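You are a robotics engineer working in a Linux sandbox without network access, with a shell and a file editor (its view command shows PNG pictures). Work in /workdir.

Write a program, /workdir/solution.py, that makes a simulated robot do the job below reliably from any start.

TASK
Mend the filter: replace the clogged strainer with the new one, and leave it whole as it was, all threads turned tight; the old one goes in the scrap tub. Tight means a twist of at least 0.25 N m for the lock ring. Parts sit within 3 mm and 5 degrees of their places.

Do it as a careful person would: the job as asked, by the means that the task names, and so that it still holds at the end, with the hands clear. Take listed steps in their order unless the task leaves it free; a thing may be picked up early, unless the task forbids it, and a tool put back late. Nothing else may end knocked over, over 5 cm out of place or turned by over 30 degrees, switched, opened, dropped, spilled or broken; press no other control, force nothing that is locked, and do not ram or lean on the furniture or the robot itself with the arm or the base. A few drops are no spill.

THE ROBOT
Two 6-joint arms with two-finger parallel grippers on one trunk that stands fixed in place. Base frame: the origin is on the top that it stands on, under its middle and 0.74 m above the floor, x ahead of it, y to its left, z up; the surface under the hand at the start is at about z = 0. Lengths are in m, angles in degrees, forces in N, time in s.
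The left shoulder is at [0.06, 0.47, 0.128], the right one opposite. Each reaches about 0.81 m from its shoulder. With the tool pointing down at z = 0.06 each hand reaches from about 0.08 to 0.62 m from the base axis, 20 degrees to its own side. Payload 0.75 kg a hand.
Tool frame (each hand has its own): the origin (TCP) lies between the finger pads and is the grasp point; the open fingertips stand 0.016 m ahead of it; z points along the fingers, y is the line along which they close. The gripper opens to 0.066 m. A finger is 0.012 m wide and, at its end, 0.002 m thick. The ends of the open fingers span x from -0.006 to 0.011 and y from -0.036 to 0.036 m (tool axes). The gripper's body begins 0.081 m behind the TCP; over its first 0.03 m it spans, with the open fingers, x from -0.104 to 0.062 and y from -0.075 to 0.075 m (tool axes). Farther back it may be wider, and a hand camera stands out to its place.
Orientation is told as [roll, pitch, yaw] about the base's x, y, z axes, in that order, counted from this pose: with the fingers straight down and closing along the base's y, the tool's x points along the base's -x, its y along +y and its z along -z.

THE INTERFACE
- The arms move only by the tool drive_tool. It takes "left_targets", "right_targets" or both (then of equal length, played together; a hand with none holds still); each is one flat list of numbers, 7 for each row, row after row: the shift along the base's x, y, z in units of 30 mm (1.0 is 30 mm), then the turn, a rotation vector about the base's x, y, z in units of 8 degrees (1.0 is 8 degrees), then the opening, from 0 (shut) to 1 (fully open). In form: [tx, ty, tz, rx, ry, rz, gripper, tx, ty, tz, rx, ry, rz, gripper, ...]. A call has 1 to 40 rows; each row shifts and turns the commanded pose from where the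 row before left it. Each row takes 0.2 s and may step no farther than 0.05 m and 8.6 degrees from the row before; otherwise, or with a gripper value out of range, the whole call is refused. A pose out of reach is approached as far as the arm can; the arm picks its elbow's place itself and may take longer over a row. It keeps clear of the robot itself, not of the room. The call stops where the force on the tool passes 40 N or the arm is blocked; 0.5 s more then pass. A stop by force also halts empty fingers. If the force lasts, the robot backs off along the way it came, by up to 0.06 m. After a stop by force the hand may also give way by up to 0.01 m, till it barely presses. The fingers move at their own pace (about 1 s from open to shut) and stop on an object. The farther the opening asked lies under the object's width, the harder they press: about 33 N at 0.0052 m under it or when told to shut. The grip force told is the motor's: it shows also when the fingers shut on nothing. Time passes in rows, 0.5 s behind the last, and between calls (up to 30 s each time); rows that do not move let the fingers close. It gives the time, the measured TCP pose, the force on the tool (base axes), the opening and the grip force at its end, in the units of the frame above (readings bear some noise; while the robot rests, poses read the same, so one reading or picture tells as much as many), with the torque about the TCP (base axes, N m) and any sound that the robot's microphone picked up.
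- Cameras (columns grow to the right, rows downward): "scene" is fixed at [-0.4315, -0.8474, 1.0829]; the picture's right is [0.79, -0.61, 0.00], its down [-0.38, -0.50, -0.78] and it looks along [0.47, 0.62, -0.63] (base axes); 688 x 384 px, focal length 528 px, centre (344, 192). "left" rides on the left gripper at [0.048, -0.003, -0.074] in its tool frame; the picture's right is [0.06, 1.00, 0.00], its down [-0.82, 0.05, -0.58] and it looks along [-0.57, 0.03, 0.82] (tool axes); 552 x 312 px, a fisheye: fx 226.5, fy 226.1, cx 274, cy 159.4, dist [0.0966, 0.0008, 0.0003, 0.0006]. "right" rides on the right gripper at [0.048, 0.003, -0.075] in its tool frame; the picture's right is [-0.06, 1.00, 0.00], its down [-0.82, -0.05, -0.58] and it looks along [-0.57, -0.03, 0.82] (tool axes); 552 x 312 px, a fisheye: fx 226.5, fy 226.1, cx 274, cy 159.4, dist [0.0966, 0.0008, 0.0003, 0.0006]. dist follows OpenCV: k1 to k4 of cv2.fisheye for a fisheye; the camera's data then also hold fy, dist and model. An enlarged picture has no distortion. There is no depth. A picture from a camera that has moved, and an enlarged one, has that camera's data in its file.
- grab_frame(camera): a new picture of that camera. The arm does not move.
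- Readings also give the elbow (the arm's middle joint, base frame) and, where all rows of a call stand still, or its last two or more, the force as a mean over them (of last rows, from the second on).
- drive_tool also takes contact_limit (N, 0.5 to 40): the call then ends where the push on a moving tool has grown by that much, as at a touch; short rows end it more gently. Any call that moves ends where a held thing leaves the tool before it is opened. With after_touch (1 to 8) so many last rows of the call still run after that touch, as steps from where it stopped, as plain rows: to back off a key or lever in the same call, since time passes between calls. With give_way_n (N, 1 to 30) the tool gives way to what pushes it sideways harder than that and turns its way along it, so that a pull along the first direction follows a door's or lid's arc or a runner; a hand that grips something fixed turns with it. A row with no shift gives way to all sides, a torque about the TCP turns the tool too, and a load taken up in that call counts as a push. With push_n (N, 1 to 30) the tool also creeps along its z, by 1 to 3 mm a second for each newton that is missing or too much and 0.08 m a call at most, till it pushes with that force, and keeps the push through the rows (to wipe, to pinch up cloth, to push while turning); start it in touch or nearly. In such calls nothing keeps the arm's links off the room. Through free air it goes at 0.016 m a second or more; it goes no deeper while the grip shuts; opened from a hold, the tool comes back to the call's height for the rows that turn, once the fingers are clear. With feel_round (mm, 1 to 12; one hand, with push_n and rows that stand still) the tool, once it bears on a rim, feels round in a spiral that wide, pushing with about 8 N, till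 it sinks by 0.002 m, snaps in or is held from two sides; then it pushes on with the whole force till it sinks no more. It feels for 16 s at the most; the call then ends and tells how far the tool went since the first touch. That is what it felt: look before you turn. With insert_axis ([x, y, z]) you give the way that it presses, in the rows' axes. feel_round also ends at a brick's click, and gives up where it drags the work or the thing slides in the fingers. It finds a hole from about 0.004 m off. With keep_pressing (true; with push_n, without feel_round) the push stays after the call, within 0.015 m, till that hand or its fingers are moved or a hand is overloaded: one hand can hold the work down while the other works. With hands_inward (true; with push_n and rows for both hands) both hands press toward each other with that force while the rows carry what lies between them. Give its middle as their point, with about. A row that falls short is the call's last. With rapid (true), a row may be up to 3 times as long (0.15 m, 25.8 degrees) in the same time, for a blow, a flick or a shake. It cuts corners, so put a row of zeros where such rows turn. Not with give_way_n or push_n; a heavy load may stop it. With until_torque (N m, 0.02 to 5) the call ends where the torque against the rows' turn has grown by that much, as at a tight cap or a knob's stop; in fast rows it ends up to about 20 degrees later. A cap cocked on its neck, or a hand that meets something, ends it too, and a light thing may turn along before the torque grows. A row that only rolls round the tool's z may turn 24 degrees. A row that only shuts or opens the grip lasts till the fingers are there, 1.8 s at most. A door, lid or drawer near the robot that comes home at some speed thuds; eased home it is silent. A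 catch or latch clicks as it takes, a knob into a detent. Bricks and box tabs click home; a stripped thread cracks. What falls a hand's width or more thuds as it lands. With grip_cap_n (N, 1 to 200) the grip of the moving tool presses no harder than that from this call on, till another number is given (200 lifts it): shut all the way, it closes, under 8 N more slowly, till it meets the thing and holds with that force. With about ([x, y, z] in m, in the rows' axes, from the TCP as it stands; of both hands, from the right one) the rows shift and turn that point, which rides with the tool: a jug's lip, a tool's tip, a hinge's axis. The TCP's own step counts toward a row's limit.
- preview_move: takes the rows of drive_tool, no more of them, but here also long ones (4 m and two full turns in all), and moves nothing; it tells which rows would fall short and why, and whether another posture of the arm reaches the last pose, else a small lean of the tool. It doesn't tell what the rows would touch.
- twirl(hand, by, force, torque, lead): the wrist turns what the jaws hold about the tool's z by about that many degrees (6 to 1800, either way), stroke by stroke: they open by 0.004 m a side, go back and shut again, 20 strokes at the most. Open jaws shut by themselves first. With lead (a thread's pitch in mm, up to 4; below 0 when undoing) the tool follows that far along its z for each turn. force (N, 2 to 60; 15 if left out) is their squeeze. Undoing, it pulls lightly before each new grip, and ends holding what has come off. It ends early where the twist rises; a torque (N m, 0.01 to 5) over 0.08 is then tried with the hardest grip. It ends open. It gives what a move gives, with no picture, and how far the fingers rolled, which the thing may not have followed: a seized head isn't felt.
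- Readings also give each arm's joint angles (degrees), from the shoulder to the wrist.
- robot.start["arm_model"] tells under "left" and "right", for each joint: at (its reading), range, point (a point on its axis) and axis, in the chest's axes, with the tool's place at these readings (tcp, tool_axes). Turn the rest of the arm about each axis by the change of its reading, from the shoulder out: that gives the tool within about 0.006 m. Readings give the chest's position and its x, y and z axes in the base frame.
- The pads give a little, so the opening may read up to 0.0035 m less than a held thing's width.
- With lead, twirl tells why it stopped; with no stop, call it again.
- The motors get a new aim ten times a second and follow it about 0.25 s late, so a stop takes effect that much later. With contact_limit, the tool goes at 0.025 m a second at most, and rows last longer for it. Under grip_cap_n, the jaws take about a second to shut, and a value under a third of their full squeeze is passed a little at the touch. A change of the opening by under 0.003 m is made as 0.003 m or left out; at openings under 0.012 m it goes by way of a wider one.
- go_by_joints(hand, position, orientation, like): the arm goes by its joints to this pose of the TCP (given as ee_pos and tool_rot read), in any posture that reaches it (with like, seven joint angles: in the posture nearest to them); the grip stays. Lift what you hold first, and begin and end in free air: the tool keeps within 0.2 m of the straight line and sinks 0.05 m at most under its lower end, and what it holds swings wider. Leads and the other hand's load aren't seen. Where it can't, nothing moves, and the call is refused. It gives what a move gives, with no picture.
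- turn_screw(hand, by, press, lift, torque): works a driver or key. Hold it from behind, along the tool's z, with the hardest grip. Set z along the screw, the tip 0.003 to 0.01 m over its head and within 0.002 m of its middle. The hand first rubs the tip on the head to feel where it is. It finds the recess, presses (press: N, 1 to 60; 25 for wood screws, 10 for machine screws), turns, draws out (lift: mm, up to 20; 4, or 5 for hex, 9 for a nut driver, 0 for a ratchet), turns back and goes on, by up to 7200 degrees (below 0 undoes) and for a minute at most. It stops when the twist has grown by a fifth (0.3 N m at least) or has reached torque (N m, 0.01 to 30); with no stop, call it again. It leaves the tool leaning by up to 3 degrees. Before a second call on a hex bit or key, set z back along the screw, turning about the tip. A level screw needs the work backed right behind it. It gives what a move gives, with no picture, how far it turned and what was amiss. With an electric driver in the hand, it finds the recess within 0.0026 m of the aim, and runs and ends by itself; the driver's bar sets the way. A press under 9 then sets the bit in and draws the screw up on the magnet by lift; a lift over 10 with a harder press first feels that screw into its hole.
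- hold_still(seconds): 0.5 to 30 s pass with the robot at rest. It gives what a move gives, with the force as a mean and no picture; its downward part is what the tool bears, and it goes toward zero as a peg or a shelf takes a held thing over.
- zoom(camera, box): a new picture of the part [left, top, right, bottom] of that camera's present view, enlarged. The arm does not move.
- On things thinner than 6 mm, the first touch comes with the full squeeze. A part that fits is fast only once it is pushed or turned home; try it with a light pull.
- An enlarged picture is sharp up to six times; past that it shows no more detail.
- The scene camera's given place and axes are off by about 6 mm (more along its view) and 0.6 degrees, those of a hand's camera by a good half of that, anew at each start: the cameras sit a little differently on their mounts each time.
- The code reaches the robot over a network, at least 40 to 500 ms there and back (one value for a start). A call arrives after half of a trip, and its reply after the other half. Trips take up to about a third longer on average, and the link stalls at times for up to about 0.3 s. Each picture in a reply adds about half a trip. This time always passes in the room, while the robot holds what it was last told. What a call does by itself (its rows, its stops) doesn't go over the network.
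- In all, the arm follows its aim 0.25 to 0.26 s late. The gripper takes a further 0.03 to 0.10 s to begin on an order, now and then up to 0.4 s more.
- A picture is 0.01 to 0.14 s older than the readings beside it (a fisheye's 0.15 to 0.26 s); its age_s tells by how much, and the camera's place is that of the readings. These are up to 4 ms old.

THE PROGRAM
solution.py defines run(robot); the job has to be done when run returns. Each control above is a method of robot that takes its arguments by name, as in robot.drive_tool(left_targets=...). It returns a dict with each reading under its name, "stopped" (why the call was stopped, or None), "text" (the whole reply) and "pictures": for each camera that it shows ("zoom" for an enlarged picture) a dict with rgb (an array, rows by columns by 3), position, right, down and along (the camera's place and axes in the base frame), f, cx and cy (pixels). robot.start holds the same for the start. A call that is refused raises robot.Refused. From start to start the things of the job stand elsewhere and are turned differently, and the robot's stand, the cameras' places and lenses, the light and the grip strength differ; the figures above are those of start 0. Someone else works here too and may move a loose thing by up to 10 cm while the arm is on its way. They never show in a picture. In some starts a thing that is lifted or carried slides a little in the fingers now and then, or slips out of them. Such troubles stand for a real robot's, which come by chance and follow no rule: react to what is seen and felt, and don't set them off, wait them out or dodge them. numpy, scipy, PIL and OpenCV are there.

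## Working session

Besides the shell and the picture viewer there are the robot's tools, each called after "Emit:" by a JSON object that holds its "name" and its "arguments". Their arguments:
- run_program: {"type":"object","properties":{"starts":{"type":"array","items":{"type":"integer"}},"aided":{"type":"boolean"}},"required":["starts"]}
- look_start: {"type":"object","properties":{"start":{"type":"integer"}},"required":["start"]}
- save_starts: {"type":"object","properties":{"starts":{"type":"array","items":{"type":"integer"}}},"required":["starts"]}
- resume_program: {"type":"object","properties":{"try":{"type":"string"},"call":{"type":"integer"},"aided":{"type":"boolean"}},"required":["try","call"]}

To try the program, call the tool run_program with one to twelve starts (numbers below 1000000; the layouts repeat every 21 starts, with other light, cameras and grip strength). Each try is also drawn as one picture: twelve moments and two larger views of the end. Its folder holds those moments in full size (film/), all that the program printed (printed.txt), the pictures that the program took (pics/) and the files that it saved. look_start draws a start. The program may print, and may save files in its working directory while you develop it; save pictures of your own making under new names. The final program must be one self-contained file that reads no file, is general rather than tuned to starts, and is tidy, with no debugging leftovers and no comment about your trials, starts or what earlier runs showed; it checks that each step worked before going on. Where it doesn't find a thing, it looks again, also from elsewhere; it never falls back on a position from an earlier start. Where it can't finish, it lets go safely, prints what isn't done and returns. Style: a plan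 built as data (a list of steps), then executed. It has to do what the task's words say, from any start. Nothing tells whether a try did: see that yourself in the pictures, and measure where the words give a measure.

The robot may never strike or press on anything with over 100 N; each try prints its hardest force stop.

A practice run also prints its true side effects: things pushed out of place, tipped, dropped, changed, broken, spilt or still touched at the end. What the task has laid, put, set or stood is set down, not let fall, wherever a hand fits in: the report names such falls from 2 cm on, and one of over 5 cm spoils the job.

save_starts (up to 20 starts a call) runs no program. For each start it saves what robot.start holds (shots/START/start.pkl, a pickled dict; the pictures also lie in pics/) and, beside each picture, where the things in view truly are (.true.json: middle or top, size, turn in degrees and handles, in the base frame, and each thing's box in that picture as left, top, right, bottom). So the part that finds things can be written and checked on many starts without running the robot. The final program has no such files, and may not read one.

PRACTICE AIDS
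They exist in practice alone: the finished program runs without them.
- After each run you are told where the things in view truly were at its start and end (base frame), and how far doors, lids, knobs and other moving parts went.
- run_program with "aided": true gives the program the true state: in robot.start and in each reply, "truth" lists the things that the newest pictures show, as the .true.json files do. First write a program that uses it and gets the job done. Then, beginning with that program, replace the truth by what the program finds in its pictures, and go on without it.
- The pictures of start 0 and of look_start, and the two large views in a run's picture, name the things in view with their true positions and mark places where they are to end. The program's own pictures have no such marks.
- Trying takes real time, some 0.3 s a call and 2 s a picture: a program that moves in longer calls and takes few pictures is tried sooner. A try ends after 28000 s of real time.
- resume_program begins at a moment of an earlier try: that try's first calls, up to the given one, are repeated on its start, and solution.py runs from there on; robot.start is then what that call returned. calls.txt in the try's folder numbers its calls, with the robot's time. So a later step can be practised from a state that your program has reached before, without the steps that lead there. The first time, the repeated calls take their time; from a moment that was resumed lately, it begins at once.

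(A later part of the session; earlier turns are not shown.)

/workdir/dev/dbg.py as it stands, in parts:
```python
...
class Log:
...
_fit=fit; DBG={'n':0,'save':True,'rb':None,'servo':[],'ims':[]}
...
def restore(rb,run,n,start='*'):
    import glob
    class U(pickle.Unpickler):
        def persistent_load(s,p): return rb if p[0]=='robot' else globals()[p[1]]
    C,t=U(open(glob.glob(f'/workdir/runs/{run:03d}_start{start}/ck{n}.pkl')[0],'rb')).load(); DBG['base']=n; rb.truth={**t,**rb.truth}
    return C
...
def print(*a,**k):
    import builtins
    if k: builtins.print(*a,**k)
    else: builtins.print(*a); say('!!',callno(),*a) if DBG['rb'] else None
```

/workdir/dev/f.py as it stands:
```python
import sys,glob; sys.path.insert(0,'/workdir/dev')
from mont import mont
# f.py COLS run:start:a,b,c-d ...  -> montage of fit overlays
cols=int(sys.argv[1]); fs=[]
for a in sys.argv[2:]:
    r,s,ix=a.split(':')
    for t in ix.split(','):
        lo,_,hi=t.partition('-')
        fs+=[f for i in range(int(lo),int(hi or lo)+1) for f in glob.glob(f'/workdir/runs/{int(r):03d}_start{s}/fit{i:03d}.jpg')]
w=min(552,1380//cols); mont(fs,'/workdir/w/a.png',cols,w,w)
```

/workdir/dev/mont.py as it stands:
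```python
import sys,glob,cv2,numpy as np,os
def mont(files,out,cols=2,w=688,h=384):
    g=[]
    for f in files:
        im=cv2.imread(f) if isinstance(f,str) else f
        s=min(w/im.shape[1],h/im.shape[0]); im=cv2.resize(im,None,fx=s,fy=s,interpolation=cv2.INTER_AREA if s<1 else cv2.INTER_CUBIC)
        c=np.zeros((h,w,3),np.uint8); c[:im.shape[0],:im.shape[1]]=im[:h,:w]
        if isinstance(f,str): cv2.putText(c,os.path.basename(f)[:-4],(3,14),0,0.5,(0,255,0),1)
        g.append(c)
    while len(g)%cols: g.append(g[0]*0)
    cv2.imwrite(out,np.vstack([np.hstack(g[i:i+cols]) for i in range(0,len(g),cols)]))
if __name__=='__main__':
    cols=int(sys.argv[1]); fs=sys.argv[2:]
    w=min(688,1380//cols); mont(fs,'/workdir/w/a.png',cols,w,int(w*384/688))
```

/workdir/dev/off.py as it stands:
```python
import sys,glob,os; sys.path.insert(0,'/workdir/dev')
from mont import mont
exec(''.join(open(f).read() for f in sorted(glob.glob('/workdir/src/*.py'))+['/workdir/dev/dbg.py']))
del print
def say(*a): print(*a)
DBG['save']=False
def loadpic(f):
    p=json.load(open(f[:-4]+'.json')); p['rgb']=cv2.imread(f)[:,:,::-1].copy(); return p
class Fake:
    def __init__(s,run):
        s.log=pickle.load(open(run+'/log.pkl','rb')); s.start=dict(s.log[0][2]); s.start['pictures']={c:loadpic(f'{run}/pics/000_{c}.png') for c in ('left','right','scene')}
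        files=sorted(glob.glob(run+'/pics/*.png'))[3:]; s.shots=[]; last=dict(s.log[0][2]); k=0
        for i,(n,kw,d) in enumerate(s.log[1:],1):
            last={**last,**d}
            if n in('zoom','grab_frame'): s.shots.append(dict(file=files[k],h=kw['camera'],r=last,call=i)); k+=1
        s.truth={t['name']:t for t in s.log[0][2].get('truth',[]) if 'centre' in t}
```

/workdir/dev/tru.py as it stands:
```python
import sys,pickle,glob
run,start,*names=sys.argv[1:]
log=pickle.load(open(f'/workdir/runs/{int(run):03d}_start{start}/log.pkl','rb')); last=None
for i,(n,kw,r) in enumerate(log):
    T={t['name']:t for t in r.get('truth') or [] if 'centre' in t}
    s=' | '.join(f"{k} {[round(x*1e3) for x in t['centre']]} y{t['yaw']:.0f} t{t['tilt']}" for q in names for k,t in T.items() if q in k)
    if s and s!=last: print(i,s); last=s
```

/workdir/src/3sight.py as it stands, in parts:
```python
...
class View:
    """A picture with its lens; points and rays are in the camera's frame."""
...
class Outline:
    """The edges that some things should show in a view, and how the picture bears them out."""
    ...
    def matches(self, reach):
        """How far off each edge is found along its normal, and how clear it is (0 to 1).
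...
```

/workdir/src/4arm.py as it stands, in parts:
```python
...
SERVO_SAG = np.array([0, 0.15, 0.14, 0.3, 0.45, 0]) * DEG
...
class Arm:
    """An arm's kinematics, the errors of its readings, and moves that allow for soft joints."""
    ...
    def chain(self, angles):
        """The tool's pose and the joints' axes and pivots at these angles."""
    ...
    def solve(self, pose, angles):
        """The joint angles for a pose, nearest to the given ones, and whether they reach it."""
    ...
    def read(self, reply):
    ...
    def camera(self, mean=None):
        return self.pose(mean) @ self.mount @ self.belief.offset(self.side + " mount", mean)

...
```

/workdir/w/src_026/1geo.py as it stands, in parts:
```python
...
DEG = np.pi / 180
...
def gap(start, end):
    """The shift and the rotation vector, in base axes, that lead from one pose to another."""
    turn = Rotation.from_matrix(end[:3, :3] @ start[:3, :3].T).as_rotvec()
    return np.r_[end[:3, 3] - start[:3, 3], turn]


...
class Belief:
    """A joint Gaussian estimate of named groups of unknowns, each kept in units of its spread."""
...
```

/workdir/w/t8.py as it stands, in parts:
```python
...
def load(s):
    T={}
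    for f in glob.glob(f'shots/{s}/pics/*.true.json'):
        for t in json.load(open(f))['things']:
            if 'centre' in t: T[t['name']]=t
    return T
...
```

```bash
cd /workdir; cat > w/s1.py <<'E'
exec(open('/workdir/dev/off.py').read())
run,side,a,b=sys.argv[1],sys.argv[2],int(sys.argv[3]),int(sys.argv[4])
rb=Fake('/workdir/runs/'+run); A=Arm(rb,Belief(),side,{})
S=pickle.load(open(f'/workdir/runs/{run}/servo.pkl','rb')); prev=None
for s in S:
    if s['side']==side:
        if a<=s['n']<=b:
            m=A.solve(s['aim'],s['angles'])[0]; L=A.load(s['angles'])
            print(s['n'],'q',(s['angles']/DEG).round(1),'dq',((s['angles']-prev)/DEG).round(1)[:5],'aim-q+sag',((m-s['angles']+SERVO_SAG*L)/DEG).round(2)[:5],'F',s['F'].round(0),round(s['opening']*1e3))
        prev=s['angles']
E
python3 w/s1.py 032_start25 right 318 390 | sed 's/  */ /g'
```

```text
318 q [ 55.9 -33.2 142.4 10.1 47.9 -27.3] dq [ 0.3 -0.1 0.1 -0.2 -0.1] aim-q+sag [-0.48 -2.05 -5.21 -0.49 7.72] F [1. 1. 2.] 35
319 q [ 55.9 -37.9 135.6 8.9 59.5 -25.6] dq [ 0. -4.8 -6.8 -1.2 11.6] aim-q+sag [-0.22 -0.13 -7.31 -0.85 6.74] F [ 0. -0. -2.] 35
321 q [72.6 16.6 64.7 -0.7 74. -3.8] dq [ 16.7 54.6 -70.9 -9.6 14.5] aim-q+sag [ -0.02 2.81 -10.36 0.31 8.02] F [-2. -6. -2.] 35
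324 q [72.7 18.6 64.9 -0.6 72.2 -3.9] dq [ 0.1 1.9 0.2 0.1 -1.8] aim-q+sag [ 0.18 2.47 -9.81 0.03 7.67] F [-2. -5. -4.] 35
325 q [72.9 19. 64.8 -0.7 71.6 -4.1] dq [ 0.1 0.4 -0.1 -0.1 -0.6] aim-q+sag [ 0.2 2.84 -10.55 0.2 8.17] F [-1. -5. -3.] 35
326 q [72.9 19.6 64. -0.5 71.9 -4.4] dq [ 0. 0.6 -0.8 0.2 0.3] aim-q+sag [ 0.22 2.79 -10.49 0.13 8.08] F [-2. -5. -2.] 35
329 q [73.1 19.9 65.7 -0.5 69.9 -4.7] dq [ 0.1 0.3 1.7 -0.1 -2.1] aim-q+sag [ 0.18 2.35 -8.71 0.15 7.49] F [0. 0. 3.] 35
332 q [73.1 21.4 73.1 -0.4 60.8 -4.7] dq [ 0. 1.4 7.4 0.1 -9.1] aim-q+sag [-0.35 0.81 -5.77 0.1 6.36] F [-0. -1. 3.] 35
335 q [73. 18.9 79. -0.3 53.9 -4.8] dq [-0.1 -2.5 5.9 0.1 -6.9] aim-q+sag [-0.38 -1.11 -5.19 0.12 6.07] F [0. 6. 1.] 35
336 q [73. 18.9 83.7 -0.3 48.1 -4.8] dq [ 0. 0. 4.7 0. -5.8] aim-q+sag [-0.42 -0.85 -4.56 0.15 6.1 ] F [0. 3. 1.] 35
339 q [73. 18.9 84.8 -0.3 47. -4.8] dq [-0. 0. 1.2 0. -1.1] aim-q+sag [-0.36 -1.24 -4.5 0.13 6.41] F [1. 5. 1.] 35
340 q [73. 19.5 86.6 -0.5 44.6 -4.6] dq [ 0.1 0.6 1.8 -0.2 -2.4] aim-q+sag [-0.3 -0.66 -4.27 0.39 6.66] F [0. 2. 2.] 35
343 q [73. 20.1 85.7 -0.4 45.6 -4.8] dq [-0. 0.5 -0.9 0.1 1. ] aim-q+sag [-0.27 -0.5 -4.88 0.31 6.12] F [-2. -4. -0.] 35
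344 q [73.1 19.9 86.1 -0.5 45.2 -4.7] dq [ 0.1 -0.2 0.4 -0.1 -0.4] aim-q+sag [ 0.14 -1.74 -4.25 0.38 6.29] F [2. 5. 1.] 35
345 q [73.2 19.8 86.4 -0.6 45.1 -4.7] dq [ 0.1 -0.1 0.3 -0.1 -0.1] aim-q+sag [ 0.01 -1.68 -4.54 0.49 6.43] F [2. 5. 0.] 55
346 q [73.2 12.1 88.5 -0.4 50.7 -4.9] dq [-0. -7.7 2.2 0.2 5.6] aim-q+sag [-0.3 -1.1 -5.28 0.17 6.66] F [0. 5. 0.] 55
349 q [ 48.4 -14.5 119.9 2.7 50.1 -10. ] dq [-24.8 -26.6 31.4 3.1 -0.6] aim-q+sag [-0.83 -1.23 -5.01 0.36 6.58] F [1. 2. 1.] 55
350 q [ 48.1 -14.5 120.1 3.3 50. -10.8] dq [-0.3 -0. 0.1 0.6 -0.1] aim-q+sag [-0.5 -1.19 -5.15 -0.28 6.7 ] F [1. 3. 1.] 43
352 q [ 48.1 -9.5 120.6 3.4 44.6 -10.7] dq [ 0. 5. 0.5 0.1 -5.4] aim-q+sag [-0.02 -1.17 -4.4 -0.15 6.8 ] F [-0. 1. 2.] 43
354 q [ 48.1 -9.8 120.9 3.4 44.8 -10.6] dq [ 0. -0.3 0.3 -0.1 0.2] aim-q+sag [ 0.08 -2.25 -4.33 -0.41 6.79] F [3. 3. 1.] 43
355 q [ 48.2 -10.4 121.4 2.8 44.6 -10.3] dq [ 0. -0.6 0.5 -0.6 -0.2] aim-q+sag [ 0.13 -1.96 -4.66 -0.11 7.02] F [3. 3. 0.] 43
356 q [ 48.5 -6. 121.9 2.9 39.7 -10.4] dq [ 0.4 4.4 0.5 0.1 -4.9] aim-q+sag [ 0.05 -1.73 -4.45 0.02 7.55] F [-0. -1. 1.] 43
358 q [ 48.6 -6.2 121.9 3.1 40.5 -10.6] dq [ 0. -0.2 -0. 0.2 0.8] aim-q+sag [ 0.03 -2.78 -4.47 -0.22 7.16] F [ 0. 2. -1.] 43
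359 q [ 48.6 -6.4 121.9 3.2 40.6 -10.6] dq [-0. -0.2 0.1 0.1 0.1] aim-q+sag [ 0.04 -2.8 -4.56 -0.37 7.05] F [ 1. 2. -1.] 43
360 q [ 48.7 -6.8 121.9 2.6 40.5 -10.2] dq [ 0.1 -0.4 -0. -0.6 -0.1] aim-q+sag [-0.06 -2.52 -4.54 0.13 7.03] F [ 2. 1. -1.] 43
361 q [ 48.7 -6.8 121.9 2.6 40.5 -10.1] dq [ 0. -0. -0. 0. -0.1] aim-q+sag [-0.08 -2.51 -4.52 0.12 7.09] F [ 2. 1. -0.] 23
362 q [ 48.7 -11.8 115.3 2.5 52. -10.1] dq [ 0. -5. -6.6 -0.1 11.6] aim-q+sag [-0.04 -1.3 -6.39 -0.57 6.86] F [-1. -0. -2.] 23
364 q [73.1 17. 62.7 -0.3 75.7 -4.3] dq [ 24.4 28.8 -52.6 -2.9 23.7] aim-q+sag [ -0.23 3.17 -11.25 0.45 8.39] F [-1. -6. -3.] 23
367 q [72.9 19.5 61.7 0. 74.7 -4.4] dq [-0.1 2.5 -0.9 0.4 -1. ] aim-q+sag [ -0.76 3.12 -11.08 0.5 8.26] F [-2. -5. -2.] 23
368 q [72.7 20.9 59.9 0.5 75.2 -5.2] dq [-0.3 1.4 -1.9 0.4 0.5] aim-q+sag [ -0.58 2.88 -10.62 0.22 8.05] F [-2. -6. -3.] 23
369 q [72.7 20.9 59.9 0.3 75. -5.2] dq [ 0. -0. 0. -0.2 -0.2] aim-q+sag [ -0.04 3.26 -11.01 0.3 8.28] F [ 0. -2. 0.] 23
372 q [72.7 21. 59.8 0.4 74.5 -4.9] dq [-0. 0.1 -0.1 0.1 -0.5] aim-q+sag [ 0.03 3.45 -11.19 0.21 8.76] F [ 0. -2. -1.] 23
373 q [72.7 21.3 59.8 0.3 74.8 -4.7] dq [ 0.1 0.3 -0.1 -0.1 0.3] aim-q+sag [ 0.04 3.47 -11.4 0.23 8.78] F [-2. -5. -2.] 23
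376 q [72.7 21.2 61.5 0.4 73.1 -4.8] dq [-0. -0. 1.7 0.1 -1.6] aim-q+sag [ 0.12 2. -9.48 0.1 7.84] F [2. 4. 2.] 23
379 q [72.7 21.4 68. 0.4 65.9 -4.8] dq [ 0. 0.1 6.5 -0. -7.3] aim-q+sag [ 0.16 1.59 -7.24 0.14 6.81] F [ 0. -1. 2.] 23
382 q [72.8 21.4 70.1 0.2 63.9 -5.1] dq [ 0.1 0. 2. -0.1 -2. ] aim-q+sag [ 0.05 0.69 -6.95 0.29 6.89] F [2. 3. 1.] 23
383 q [72.8 21.3 75.2 0.4 58.3 -5.5] dq [-0. -0.1 5.2 0.2 -5.6] aim-q+sag [-0.4 0.66 -6.24 0.17 6.73] F [-1. 1. 2.] 23
386 q [72.9 22.5 75.6 0.4 56. -5.3] dq [ 0.1 1.3 0.3 -0. -2.2] aim-q+sag [ 0.09 0.99 -4.22 0.15 6.49] F [ 0. -1. 14.] 23
389 q [72.9 20.6 79.2 0.4 52.3 -5.3] dq [-0. -1.9 3.7 -0. -3.8] aim-q+sag [ 0.1 0.26 -4.52 0.31 6.86] F [1. 3. 8.] 23
```

```bash
cd /workdir; cat > w/s2.py <<'E'
exec(open('/workdir/dev/off.py').read())
run,side,a,b=sys.argv[1],sys.argv[2],int(sys.argv[3]),int(sys.argv[4])
rb=Fake('/workdir/runs/'+run); A=Arm(rb,Belief(),side,{})
S=pickle.load(open(f'/workdir/runs/{run}/servo.pkl','rb')); prev=None
for s in S:
    if s['side']==side and a<=s['n']<=b:
        g=gap(A.chain(s['angles']-SERVO_SAG*A.load(s['angles']))[0],s['aim'])
        kw=rb.log[s['n']][1] if s['n']<len(rb.log) else {}
        print(s['n'],'p',(A.chain(s['angles'])[0][:3,3]*1e3).round(1),'aim-rest',(g[:3]*1e3).round(1),(g[3:]/DEG).round(1),'F',s['F'].round(0),round(s['opening']*1e3),{k:v for k,v in kw.items() if 'targ' not in k})
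if len(sys.argv)>5: print(rb.log[int(sys.argv[5])][2]['text'])
E
python3 w/s2.py 032_start25 right 172 235 183 | sed 's/  */ /g'; grep -n "fit6[0-9] \|fit7[0-2] " runs/032_start25/out.txt | cut -c1-100;  python3 dev/tru.py 32 25 'clogged strainer' 'magnet sheath' 'filter canister' | head -40
```

```text
172 p [221.3 54.2 151. ] aim-rest [-2.2 2.5 -3.4] [-0.6 0.2 0.8] F [-1. -5. -0.] 41 {}
173 p [220.5 54.8 153.3] aim-rest [-1.9 0.7 6.4] [ 0.6 -0.3 0.8] F [ 0. -2. -2.] 41 {}
174 p [220.6 54.6 154.6] aim-rest [-2. 0.9 5.1] [ 0.6 -0.2 0.6] F [-0. -1. -1.] 23 {'grip_cap_n': 20}
176 p [220.9 54.8 172.1] aim-rest [ 2.5 0.7 -0.2] [-0. -0. 0.1] F [ 1. 0. -0.] 23 {}
178 p [221.3 53.8 172.9] aim-rest [ 2.2 1.9 -0.8] [-0.2 0. 0. ] F [-2. -3. -1.] 23 {}
180 p [220.4 54.6 175.4] aim-rest [ 3.4 1.5 -2. ] [-0.3 -0. -0.1] F [-1. -2. -1.] 23 {}
182 p [220.4 55.3 157.3] aim-rest [ 1.5 -1.5 -10.9] [-1. 0.2 -0.2] F [0. 2. 1.] 23 {}
184 p [224.1 62.1 154. ] aim-rest [-2.3 -8.5 -8. ] [-5.1 1.5 -0. ] F [-0. -2. 17.] 23 {'push_n': 20, 'insert_axis': [0, 0, -1]}
185 p [222.5 57.2 131.4] aim-rest [-0.9 -4.2 15. ] [-2.3 0.8 -0. ] F [-1. -1. 13.] 42 {}
186 p [216.4 34.3 147.3] aim-rest [ 2.2 -2.5 38.7] [ 0.6 0.1 -0.1] F [ 0. 2. -1.] 42 {}
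190 p [216.3 34.3 148.4] aim-rest [ 2.3 -2.5 37.6] [ 0.5 0.1 -0.1] F [ 1. 2. -1.] 42 {'seconds': 1}
191 p [215.9 34.9 150.6] aim-rest [ 2.7 -3. 35.4] [-0.1 0.1 -0.1] F [ 1. 4. -0.] 60 {}
193 p [ 243.3 -346.2 279. ] aim-rest [-1.1 -3. 33.8] [-0.4 0.5 0.3] F [1. 2. 1.] 60 {}
206 p [ 247.7 -256.1 287.8] aim-rest [ 1.4 2.9 34.3] [-0.1 0. -0.3] F [-2. -3. -2.] 60 {}
209 p [ 246.2 -344.7 298.1] aim-rest [ 1.4 -1.8 32.3] [-0. 0.4 0.2] F [2. 3. 3.] 60 {}
211 p [ 250.9 -252.9 293.8] aim-rest [ 2.3 3.2 33. ] [-0.2 0.2 -0.1] F [-2. -2. -3.] 60 {}
214 p [ 249.4 -341.9 301.2] aim-rest [ 1. -3.3 32.3] [0.1 0.4 0.3] F [2. 2. 2.] 60 {}
216 p [220.3 32.6 197.9] aim-rest [-2. 3.6 29. ] [-0.3 0.3 -0.1] F [-0. -4. -1.] 60 {}
217 p [220.7 33. 198.3] aim-rest [-2.4 3.2 28.5] [-0.2 0.3 -0.1] F [-1. -4. -2.] 42 {}
219 p [216.5 26.7 199.7] aim-rest [-3.4 -0.6 35.3] [-0.1 0.2 0.1] F [2. 5. 1.] 42 {}
221 p [215.1 25.8 201.2] aim-rest [-3.8 -1.3 35.1] [-0.2 0.2 0.1] F [1. 5. 1.] 42 {}
223 p [217.4 38.3 172.9] aim-rest [-2.6 0.9 25.7] [-1. 0.2 0.2] F [-1. -1. 1.] 42 {}
225 p [216.4 37.6 174.5] aim-rest [-2.3 -2. 35.9] [0.2 0.3 0.2] F [1. 5. 0.] 42 {}
226 p [215.4 37. 174.4] aim-rest [ 2.9 -3.8 36.1] [ 0. -0.1 0. ] F [1. 6. 0.] 42 {}
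227 p [215.9 35.3 174.6] aim-rest [ 2.9 -3. 36. ] [-0. -0.1 -0. ] F [1. 6. 1.] 42 {}
228 p [220.4 47.1 150.7] aim-rest [ 0.3 0.8 28.9] [-0.2 0.3 0.1] F [-2. -4. -1.] 42 {}
230 p [219.9 48.2 152.6] aim-rest [-0.7 -3.5 36.1] [ 0.2 0.3 -0.1] F [2. 6. 0.] 42 {}
231 p [219.7 47.7 152.4] aim-rest [-0.8 -4.2 36. ] [ 0. 0.3 -0.1] F [1. 5. 1.] 42 {}
232 p [218.9 45.3 151.5] aim-rest [-0.3 -2.7 36.8] [ 0. 0.3 -0.1] F [2. 6. 0.] 42 {}
233 p [218.1 44.5 151.3] aim-rest [ 0.5 -2. 37. ] [ 0.1 0. -0.2] F [ 1. 4. -0.] 23 {'grip_cap_n': 20}
235 p [216.8 42.7 172. ] aim-rest [ 4. -0. 31.8] [-0.3 -0.2 -0.2] F [-0. 0. -0.] 23 {}
every row is in reach
101:  fit60 c161 R lid 0.77  [-0.  0.  0.] [-0.  0.] 0.2s
105:  fit61 c165 R canister 0.68  [ 3.1 -0.6 -1.1] [0.1 0.4] 0.9s
106:  fit62 c165 R sheath 0.91  [-0.   0.1 -0.2] [-0. -0.] 0.1s
107:  fit63 c167 R canister 0.72  [ 0.1  0.1 -0.1] [0.  0.1] 0.9s
108:  fit64 c167 R sheath 0.93  [ 0.   0.1 -0. ] [-0.  0.] 0.2s
109:  fit65 c170 R canister 0.70  [ 0.6 -0.3 -0.3] [0.  0.1] 0.9s
110:  fit66 c170 R sheath 0.89  [ 0.1  0.  -0. ] [-0.  0.] 0.1s
113:  fit67 c177 L canister 0.61 trial [0. 0. 0.] [0. 0.] 0.4s
114:  fit68 c177 L canister 0.65 trial [0. 0. 0.] [0. 0.] 0.4s
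117:  fit69 c179 L canister 0.57 trial [0. 0. 0.] [0. 0.] 0.4s
118:  fit70 c179 L canister 0.64 trial [0. 0. 0.] [0. 0.] 0.4s
121:  fit71 c181 L canister 0.59 trial [0. 0. 0.] [0. 0.] 0.4s
122:  fit72 c181 L canister 0.71 trial [0. 0. 0.] [0. 0.] 0.4s
0 filter canister [222, 54, 58] y-91 t0
35 filter canister [222, 55, 58] y-91 t0
51 filter canister [222, 56, 58] y-91 t0
68 filter canister [223, 56, 58] y-91 t0
69 filter canister [222, 56, 58] y-91 t0
76 filter canister [223, 56, 58] y-91 t0
106 filter canister [222, 57, 59] y-91 t1
109 filter canister [222, 57, 58] y-91 t1
111 filter canister [222, 57, 58] y-91 t0
114 filter canister [221, 57, 59] y-91 t1
115 filter canister [220, 57, 59] y-91 t1
116 filter canister [221, 57, 59] y-91 t1
117 filter canister [221, 58, 58] y-90 t0
137 filter canister [219, 54, 58] y-90 t0
142 clogged strainer [219, 53, 72] y-90 t0 | magnet sheath [219, 54, 95] y-90 t0 | filter canister [219, 54, 58] y-90 t0
146 filter canister [219, 54, 58] y-90 t0
165 clogged strainer [219, 53, 72] y-90 t0 | magnet sheath [219, 54, 95] y-90 t0 | filter canister [219, 54, 58] y-90 t0
174 clogged strainer [220, 55, 72] y-90 t0 | magnet sheath [219, 54, 95] y-90 t0 | filter canister [219, 54, 58] y-90 t0
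176 clogged strainer [219, 54, 89] y-90 t1 | magnet sheath [219, 53, 113] y-90 t1 | filter canister [219, 54, 58] y-90 t0
178 clogged strainer [220, 53, 89] y-90 t1 | magnet sheath [220, 53, 113] y-90 t0 | filter canister [219, 54, 58] y-90 t0
180 clogged strainer [219, 54, 91] y-90 t1 | magnet sheath [219, 54, 116] y-90 t0 | filter canister [219, 54, 58] y-90 t0
182 clogged strainer [219, 54, 73] y-90 t1 | magnet sheath [219, 55, 98] y-90 t0 | filter canister [219, 54, 58] y-90 t0
184 clogged strainer [221, 57, 73] y-86 t3 | magnet sheath [222, 59, 96] y-85 t3 | filter canister [221, 56, 59] y-89 t2
185 clogged strainer [221, 54, 72] y-86 t0 | magnet sheath [220, 54, 95] y-87 t0 | filter canister [221, 56, 58] y-89 t0
186 clogged strainer [218, 46, 72] y-81 t0 | magnet sheath [218, 46, 95] y-82 t0 | filter canister [218, 47, 58] y-84 t0
233 clogged strainer [218, 46, 72] y-81 t0 | magnet sheath [217, 46, 95] y-82 t0 | filter canister [218, 47, 58] y-84 t0
235 clogged strainer [218, 46, 72] y-82 t0 | magnet sheath [215, 44, 115] y-82 t0 | filter canister [218, 47, 58] y-84 t0
238 clogged strainer [218, 47, 72] y-85 t0 | magnet sheath [214, 37, 199] y-82 t1 | filter canister [217, 45, 58] y-85 t0
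240 clogged strainer [218, 47, 72] y-85 t0 | magnet sheath [216, 42, 198] y-82 t1 | filter canister [217, 45, 58] y-85 t0
242 clogged strainer [218, 47, 72] y-85 t0 | magnet sheath [309, -174, 127] y-103 t1 | filter canister [217, 45, 58] y-85 t0
244 clogged strainer [218, 47, 72] y-85 t0 | magnet sheath [308, -176, 122] y-103 t1 | filter canister [217, 45, 58] y-85 t0
245 clogged strainer [218, 47, 72] y-85 t0 | magnet sheath [306, -177, 118] y-103 t0 | filter canister [217, 45, 58] y-85 t0
246 clogged strainer [218, 47, 72] y-85 t0 | magnet sheath [306, -180, 113] y-103 t0 | filter canister [217, 45, 58] y-85 t0
248 clogged strainer [218, 47, 72] y-85 t0 | magnet sheath [305, -180, 97] y-103 t1 | filter canister [217, 45, 58] y-85 t0
250 clogged strainer [218, 47, 72] y-85 t0 | magnet sheath [306, -179, 75] y-103 t1 | filter canister [217, 45, 58] y-85 t0
252 clogged strainer [218, 47, 72] y-85 t0 | magnet sheath [307, -179, 64] y-103 t3 | filter canister [217, 45, 58] y-85 t0
254 clogged strainer [218, 47, 72] y-85 t0 | magnet sheath [306, -180, 64] y-103 t1 | filter canister [217, 45, 58] y-85 t0
255 clogged strainer [218, 47, 72] y-85 t0 | magnet sheath [305, -181, 64] y-103 t1 | filter canister [217, 45, 58] y-85 t0
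256 clogged strainer [218, 47, 72] y-85 t0 | magnet sheath [304, -181, 64] y-103 t0 | filter canister [217, 45, 58] y-85 t0
257 clogged strainer [218, 47, 72] y-85 t0 | magnet sheath [304, -182, 64] y-103 t0 | filter canister [217, 45, 58] y-85 t0Traceback (most recent call last):
  File "/workdir/dev/tru.py", line 7, in <module>
    if s and s!=last: print(i,s); last=s
                      ~~~~~^^^^^
BrokenPipeError: [Errno 32] Broken pipe
```

```bash
cd /workdir; cat dev/tru.py; for s in 5 12; do echo == $s; python3 dev/tru.py 25 $s 'clogged strainer' 'magnet sheath' 2>/dev/null | head -16; done; for r in runs/0{26,28,32}_*; do echo $r $(grep "raised? old" $r/out.txt | sed 's/raised? old strainer//' | tr '\n' ' '); done
```

```text
import sys,pickle,glob
run,start,*names=sys.argv[1:]
log=pickle.load(open(f'/workdir/runs/{int(run):03d}_start{start}/log.pkl','rb')); last=None
for i,(n,kw,r) in enumerate(log):
    T={t['name']:t for t in r.get('truth') or [] if 'centre' in t}
    s=' | '.join(f"{k} {[round(x*1e3) for x in t['centre']]} y{t['yaw']:.0f} t{t['tilt']}" for q in names for k,t in T.items() if q in k)
    if s and s!=last: print(i,s); last=s
== 5
154 clogged strainer [280, 93, 72] y-98 t0 | magnet sheath [280, 93, 95] y-98 t0
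162 clogged strainer [279, 93, 72] y-98 t0 | magnet sheath [278, 94, 95] y-97 t0
163 clogged strainer [278, 94, 101] y-97 t0 | magnet sheath [277, 94, 125] y-97 t0
164 clogged strainer [278, 94, 173] y-97 t0 | magnet sheath [277, 94, 198] y-97 t1
166 clogged strainer [333, -68, 23] y-163 t86 | magnet sheath [342, -158, 124] y-119 t0
168 clogged strainer [333, -68, 23] y-163 t86 | magnet sheath [342, -160, 113] y-119 t0
170 clogged strainer [333, -68, 23] y-163 t86 | magnet sheath [342, -161, 101] y-119 t0
172 clogged strainer [333, -68, 23] y-163 t86 | magnet sheath [342, -160, 77] y-119 t0
174 clogged strainer [333, -68, 23] y-163 t86 | magnet sheath [341, -159, 64] y-119 t0
175 clogged strainer [333, -68, 23] y-163 t86 | magnet sheath [341, -159, 64] y-118 t0
176 clogged strainer [333, -68, 23] y-163 t86 | magnet sheath [342, -158, 64] y-119 t0
178 clogged strainer [333, -68, 23] y-163 t86 | magnet sheath [343, -158, 64] y-119 t0
187 magnet sheath [343, -158, 64] y-119 t0
201 clogged strainer [333, -68, 23] y-163 t86
202 clogged strainer [333, -68, 23] y-163 t86 | magnet sheath [343, -158, 64] y-119 t0
225 clogged strainer [333, -68, 23] y-163 t86
== 12
runs/026_start12 [0.71 0.62] [0.75 0.57]
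runs/026_start5 [0.71 0.6 ] [0.73 0.65]
runs/028_start1 [0.63 0.66] [0.61 0.64]
runs/028_start18 [0.75 0.7 ] [0.77 0.66]
runs/028_start2 [0.63 0.65] [0.63 0.63]
runs/028_start3 [0.57 0.61] [0.59 0.62] [0.61 0.57]
runs/032_start25 [0.61 0.65] [0.57 0.64] [0.59 0.71] [0.7 0.64] [0.58 0.56]
runs/032_start27 [0.64 0.66] [0.63 0.64]
runs/032_start28 [0.74 0.61] [0.76 0.7 ]
runs/032_start29 [0.59 0.56] [0.68 0.57]
```

```bash
cd /workdir; cat dev/mont.py; cat > w/p1.py <<'E'
exec(open('/workdir/dev/off.py').read())
import re
ims=[]
for run in sys.argv[2:]:
    rb=Fake('/workdir/runs/'+run); lines=open(f'/workdir/runs/{run}/out.txt').read().split('\n')
    for i,l in enumerate(lines):
        if l.startswith('raised? '+sys.argv[1]):
            c=int(re.search(r' c(\d+)',lines[i-1]).group(1)); s=[s for s in rb.shots if s['call']==c][0]
            im=cv2.imread(s['file']); cv2.putText(im,run[1:]+' '+l[-11:],(5,540),0,0.9,(255,255,255),2); ims.append(im)
ims=[cv2.resize(i,(276,276),interpolation=cv2.INTER_AREA) for i in ims]
while len(ims)%5: ims.append(ims[0]*0)
cv2.imwrite('/workdir/w/a.png',np.vstack([np.hstack(ims[i:i+5]) for i in range(0,len(ims),5)]))
E
python3 w/p1.py old 032_start25 028_start3 028_start1 032_start27 032_start29 028_start2 028_start18 032_start28
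```

```text
import sys,glob,cv2,numpy as np,os
def mont(files,out,cols=2,w=688,h=384):
    g=[]
    for f in files:
        im=cv2.imread(f) if isinstance(f,str) else f
        s=min(w/im.shape[1],h/im.shape[0]); im=cv2.resize(im,None,fx=s,fy=s,interpolation=cv2.INTER_AREA if s<1 else cv2.INTER_CUBIC)
        c=np.zeros((h,w,3),np.uint8); c[:im.shape[0],:im.shape[1]]=im[:h,:w]
        if isinstance(f,str): cv2.putText(c,os.path.basename(f)[:-4],(3,14),0,0.5,(0,255,0),1)
        g.append(c)
    while len(g)%cols: g.append(g[0]*0)
    cv2.imwrite(out,np.vstack([np.hstack(g[i:i+cols]) for i in range(0,len(g),cols)]))
if __name__=='__main__':
    cols=int(sys.argv[1]); fs=sys.argv[2:]
    w=min(688,1380//cols); mont(fs,'/workdir/w/a.png',cols,w,int(w*384/688))
```

View /workdir/w/a.png

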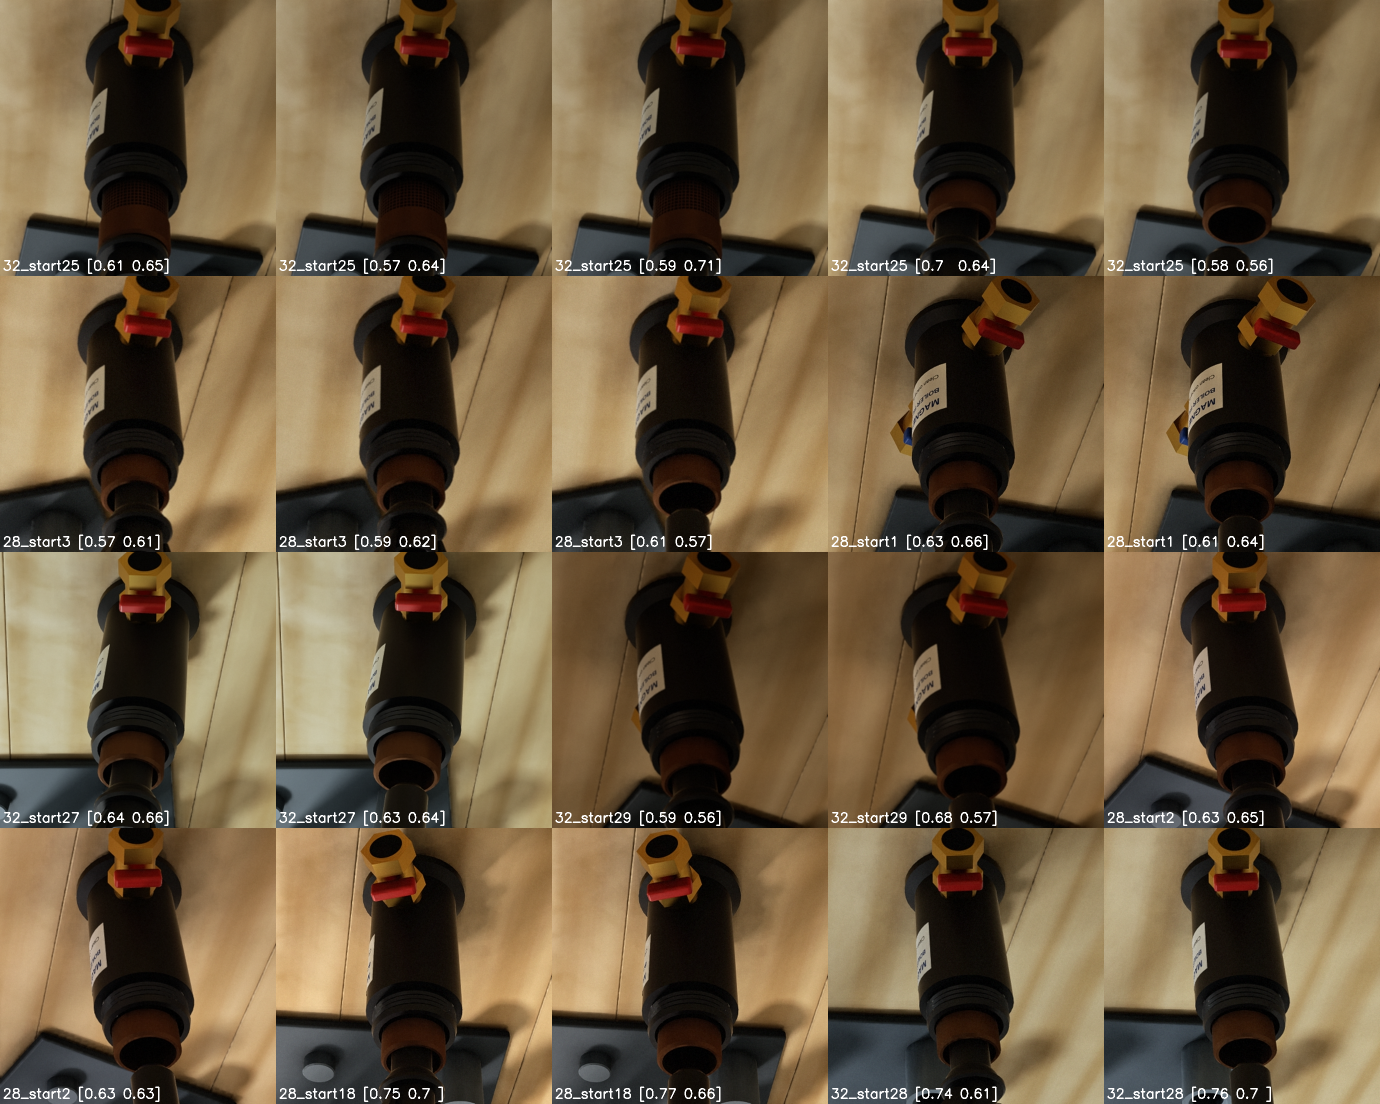

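```bash
cd /workdir; sed -n '/fit232 /,/fit260 /p' runs/032_start25/out.txt | sed 's/  */ /g' | cut -c1-90; python3 dev/tru.py 32 25 'filter canister' | tail -12; python3 dev/f.py 4 32:25:198,232,233,235,239,241,246,248
```

```text
 fit232 c447 L canister 0.48 FAIL [0. 0. 0.] [0. 0.] 0.6s
 fit233 c449 L canister 0.47 [-10.6 -4.1 -3.1] [ 0. -0.1] 1.1s
 fit234 c449 L new strainer 0.24 FAIL [0. 0. 0.] [0. 0.] 0.6s
 fit235 c449 L canister 0.48 FAIL [0. 0. 0.] [0. 0.] 0.6s
 fit236 c452 L canister 0.48 [-10.3 -2.7 -3.2] [ 0. -0.2] 1.1s
 fit237 c452 L new strainer 0.24 FAIL [0. 0. 0.] [0. 0.] 0.6s
 fit238 c452 L canister 0.48 FAIL [0. 0. 0.] [0. 0.] 0.6s
 fit239 c455 L canister 0.55 [-4.7 -0.3 -1.9] [-0. -0.1] 1.1s
 fit240 c455 L new strainer 0.29 FAIL [0. 0. 0.] [0. 0.] 0.5s
 fit241 c455 L canister 0.55 FAIL [0. 0. 0.] [0. 0.] 0.7s
 fit242 c456 L canister 0.08 FAIL [0. 0. 0.] [0. 0.] 1.1s
 fit243 c456 L canister 0.08 FAIL [0. 0. 0.] [0. 0.] 1.1s
 fit244 c460 L canister 0.14 FAIL [0. 0. 0.] [0. 0.] 1.0s
 fit245 c460 L canister 0.14 FAIL [0. 0. 0.] [0. 0.] 1.0s
 fit246 c461 L canister 0.50 [ 7.2 6.5 -0.1] [-0. -0.1] 1.1s
 fit247 c461 L new strainer 0.26 FAIL [0. 0. 0.] [0. 0.] 0.6s
 fit248 c461 L canister 0.49 FAIL [0. 0. 0.] [0. 0.] 0.8s
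 fit249 c464 L canister 0.13 FAIL [0. 0. 0.] [0. 0.] 1.3s
 fit250 c464 L canister 0.13 FAIL [0. 0. 0.] [0. 0.] 1.3s
 fit251 c465 L canister 0.12 FAIL [0. 0. 0.] [0. 0.] 1.5s
 fit252 c465 L canister 0.12 FAIL [0. 0. 0.] [0. 0.] 1.3s
 fit253 c466 L canister 0.52 [-13.9 7.9 -4.4] [-0.1 -0.2] 1.2s
 fit254 c466 L new strainer 0.30 FAIL [0. 0. 0.] [0. 0.] 0.7s
 fit255 c466 L canister 0.52 FAIL [0. 0. 0.] [0. 0.] 0.6s
 fit256 c470 L canister 0.51 [-6.6 -1.1 0.1] [-0. -0.] 1.4s
 fit257 c470 L new strainer 0.91 [ 0. 0. -0.] [ 0. -0.] 0.1s
 fit258 c470 L canister 0.52 FAIL [0. 0. 0.] [0. 0.] 0.5s
 fit259 c474 L canister 0.05 FAIL [0. 0. 0.] [0. 0.] 1.1s
 fit260 c474 L canister 0.05 FAIL [0. 0. 0.] [0. 0.] 1.1s
184 filter canister [221, 56, 59] y-89 t2
185 filter canister [221, 56, 58] y-89 t0
186 filter canister [218, 47, 58] y-84 t0
238 filter canister [217, 45, 58] y-85 t0
332 filter canister [217, 48, 59] y-86 t1
335 filter canister [218, 50, 58] y-87 t0
336 filter canister [218, 51, 58] y-87 t0
339 filter canister [218, 51, 58] y-88 t0
386 filter canister [219, 54, 58] y-88 t1
389 filter canister [219, 53, 58] y-88 t0
395 filter canister [218, 52, 58] y-88 t0
430 filter canister [219, 54, 58] y-88 t0
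```

View /workdir/w/a.png

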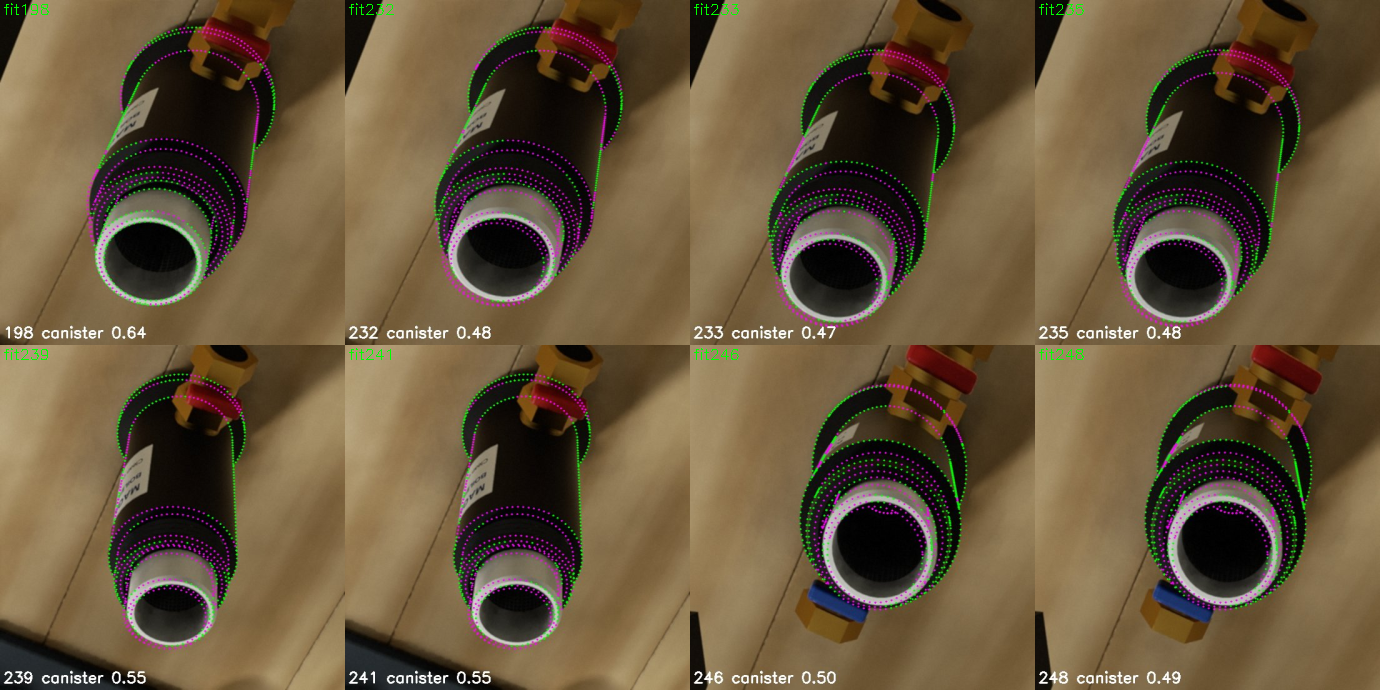

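```bash
cd /workdir; cat >> dev/off.py <<'E'
class Replay:
    """plays a run's logged replies from a call on"""
    class Refused(Exception): pass
    def __init__(s,run,call):
        s.F=Fake(run); s.i=call; s.start=s.F.start; s.files={x['call']:x['file'] for x in s.F.shots}
    def __getattr__(s,n):
        def g(**kw):
            s.i+=1; name,kw0,r=s.F.log[s.i]
            if name!=n: raise EOFError(f'diverged at {s.i}: {name} logged, {n} asked')
            r=dict(r)
            if n in('zoom','grab_frame'): r['pictures']={'zoom' if n=='zoom' else kw0['camera']:loadpic(s.files[s.i])}
            return r
        return g
def replay(run,start,call):
    rb=Log(Replay(f'/workdir/runs/{run:03d}_start{start}',call)); DBG['rb']=rb; return restore(rb,run,call,start)
def loadrec(path):
    class U(pickle.Unpickler):
        def persistent_load(s,p): return None if p[0]=='robot' else globals()[p[1]]
    npic,belief,arm,things,others,good,tries,truth=U(open(path,'rb')).load()
    f=sorted(glob.glob(os.path.dirname(path)+'/pics/*.png'))[3:][npic-1]
    return belief,View(loadpic(f)),arm,things,others,good,tries,truth
E
cat > w/m1.py <<'E'
exec(open('/workdir/dev/off.py').read())
out=[]
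for run in sys.argv[1:]:
    for p in sorted(glob.glob(f'/workdir/runs/{run}/rec*.pkl'))[:235]:
        belief,view,arm,things,others,good,tries,truth=loadrec(p)
        m=_fit(belief,view,arm,things,others,0.3,min(tries,2))
        o=Outline(view,arm.camera(),things,others,belief.mean)
        if len(o.pixels)<15: continue
        off,cl=o.matches(3); ok=(np.abs(off)<1.5)&(cl>.2)
        out.append((run,p[-7:-4],getattr(things[0],'name','finger'),m,*[np.average(ok,weights=w+o.strong) for w in(.15,.07,.03)],o.strong.sum(),len(ok)))
pickle.dump(out,open('/workdir/w/m1.pkl','wb'))
for n in sorted({o[2] for o in out}):
    a=np.array([o[4:7] for o in out if o[2]==n and o[3]>.3]); print(n,len(a),*[np.percentile(a[:,k],[0,5,25,50]).round(2) for k in range(3)])
E
time python3 w/m1.py 032_start25 032_start29 032_start27
```

```text
board 61 [0.56 0.62 0.77 0.84] [0.55 0.6  0.77 0.84] [0.54 0.6  0.77 0.85]
canister 266 [0.41 0.47 0.59 0.68] [0.41 0.48 0.6  0.69] [0.4  0.49 0.61 0.7 ]
finger 6 [0.52 0.62 0.92 0.94] [0.52 0.62 0.92 0.94] [0.52 0.62 0.92 0.94]
lid 64 [0.38 0.58 0.7  0.75] [0.38 0.59 0.7  0.75] [0.38 0.6  0.7  0.75]
magnet 3 [0.74 0.74 0.75 0.75] [0.75 0.75 0.75 0.76] [0.76 0.76 0.76 0.76]
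new strainer 54 [0.59 0.75 0.83 0.91] [0.59 0.75 0.83 0.92] [0.6  0.75 0.83 0.92]
old strainer 36 [0.6  0.64 0.78 0.9 ] [0.59 0.66 0.79 0.92] [0.59 0.67 0.8  0.94]
ring 3 [0.74 0.74 0.75 0.76] [0.74 0.74 0.75 0.75] [0.74 0.74 0.75 0.75]
sheath 100 [0.48 0.62 0.74 0.84] [0.46 0.64 0.76 0.86] [0.45 0.65 0.77 0.87]
tub 26 [0.48 0.54 0.89 0.96] [0.48 0.52 0.89 0.96] [0.48 0.51 0.89 0.96]
real	5m18.568s
user	6m59.663s
sys	0m1.657s
```

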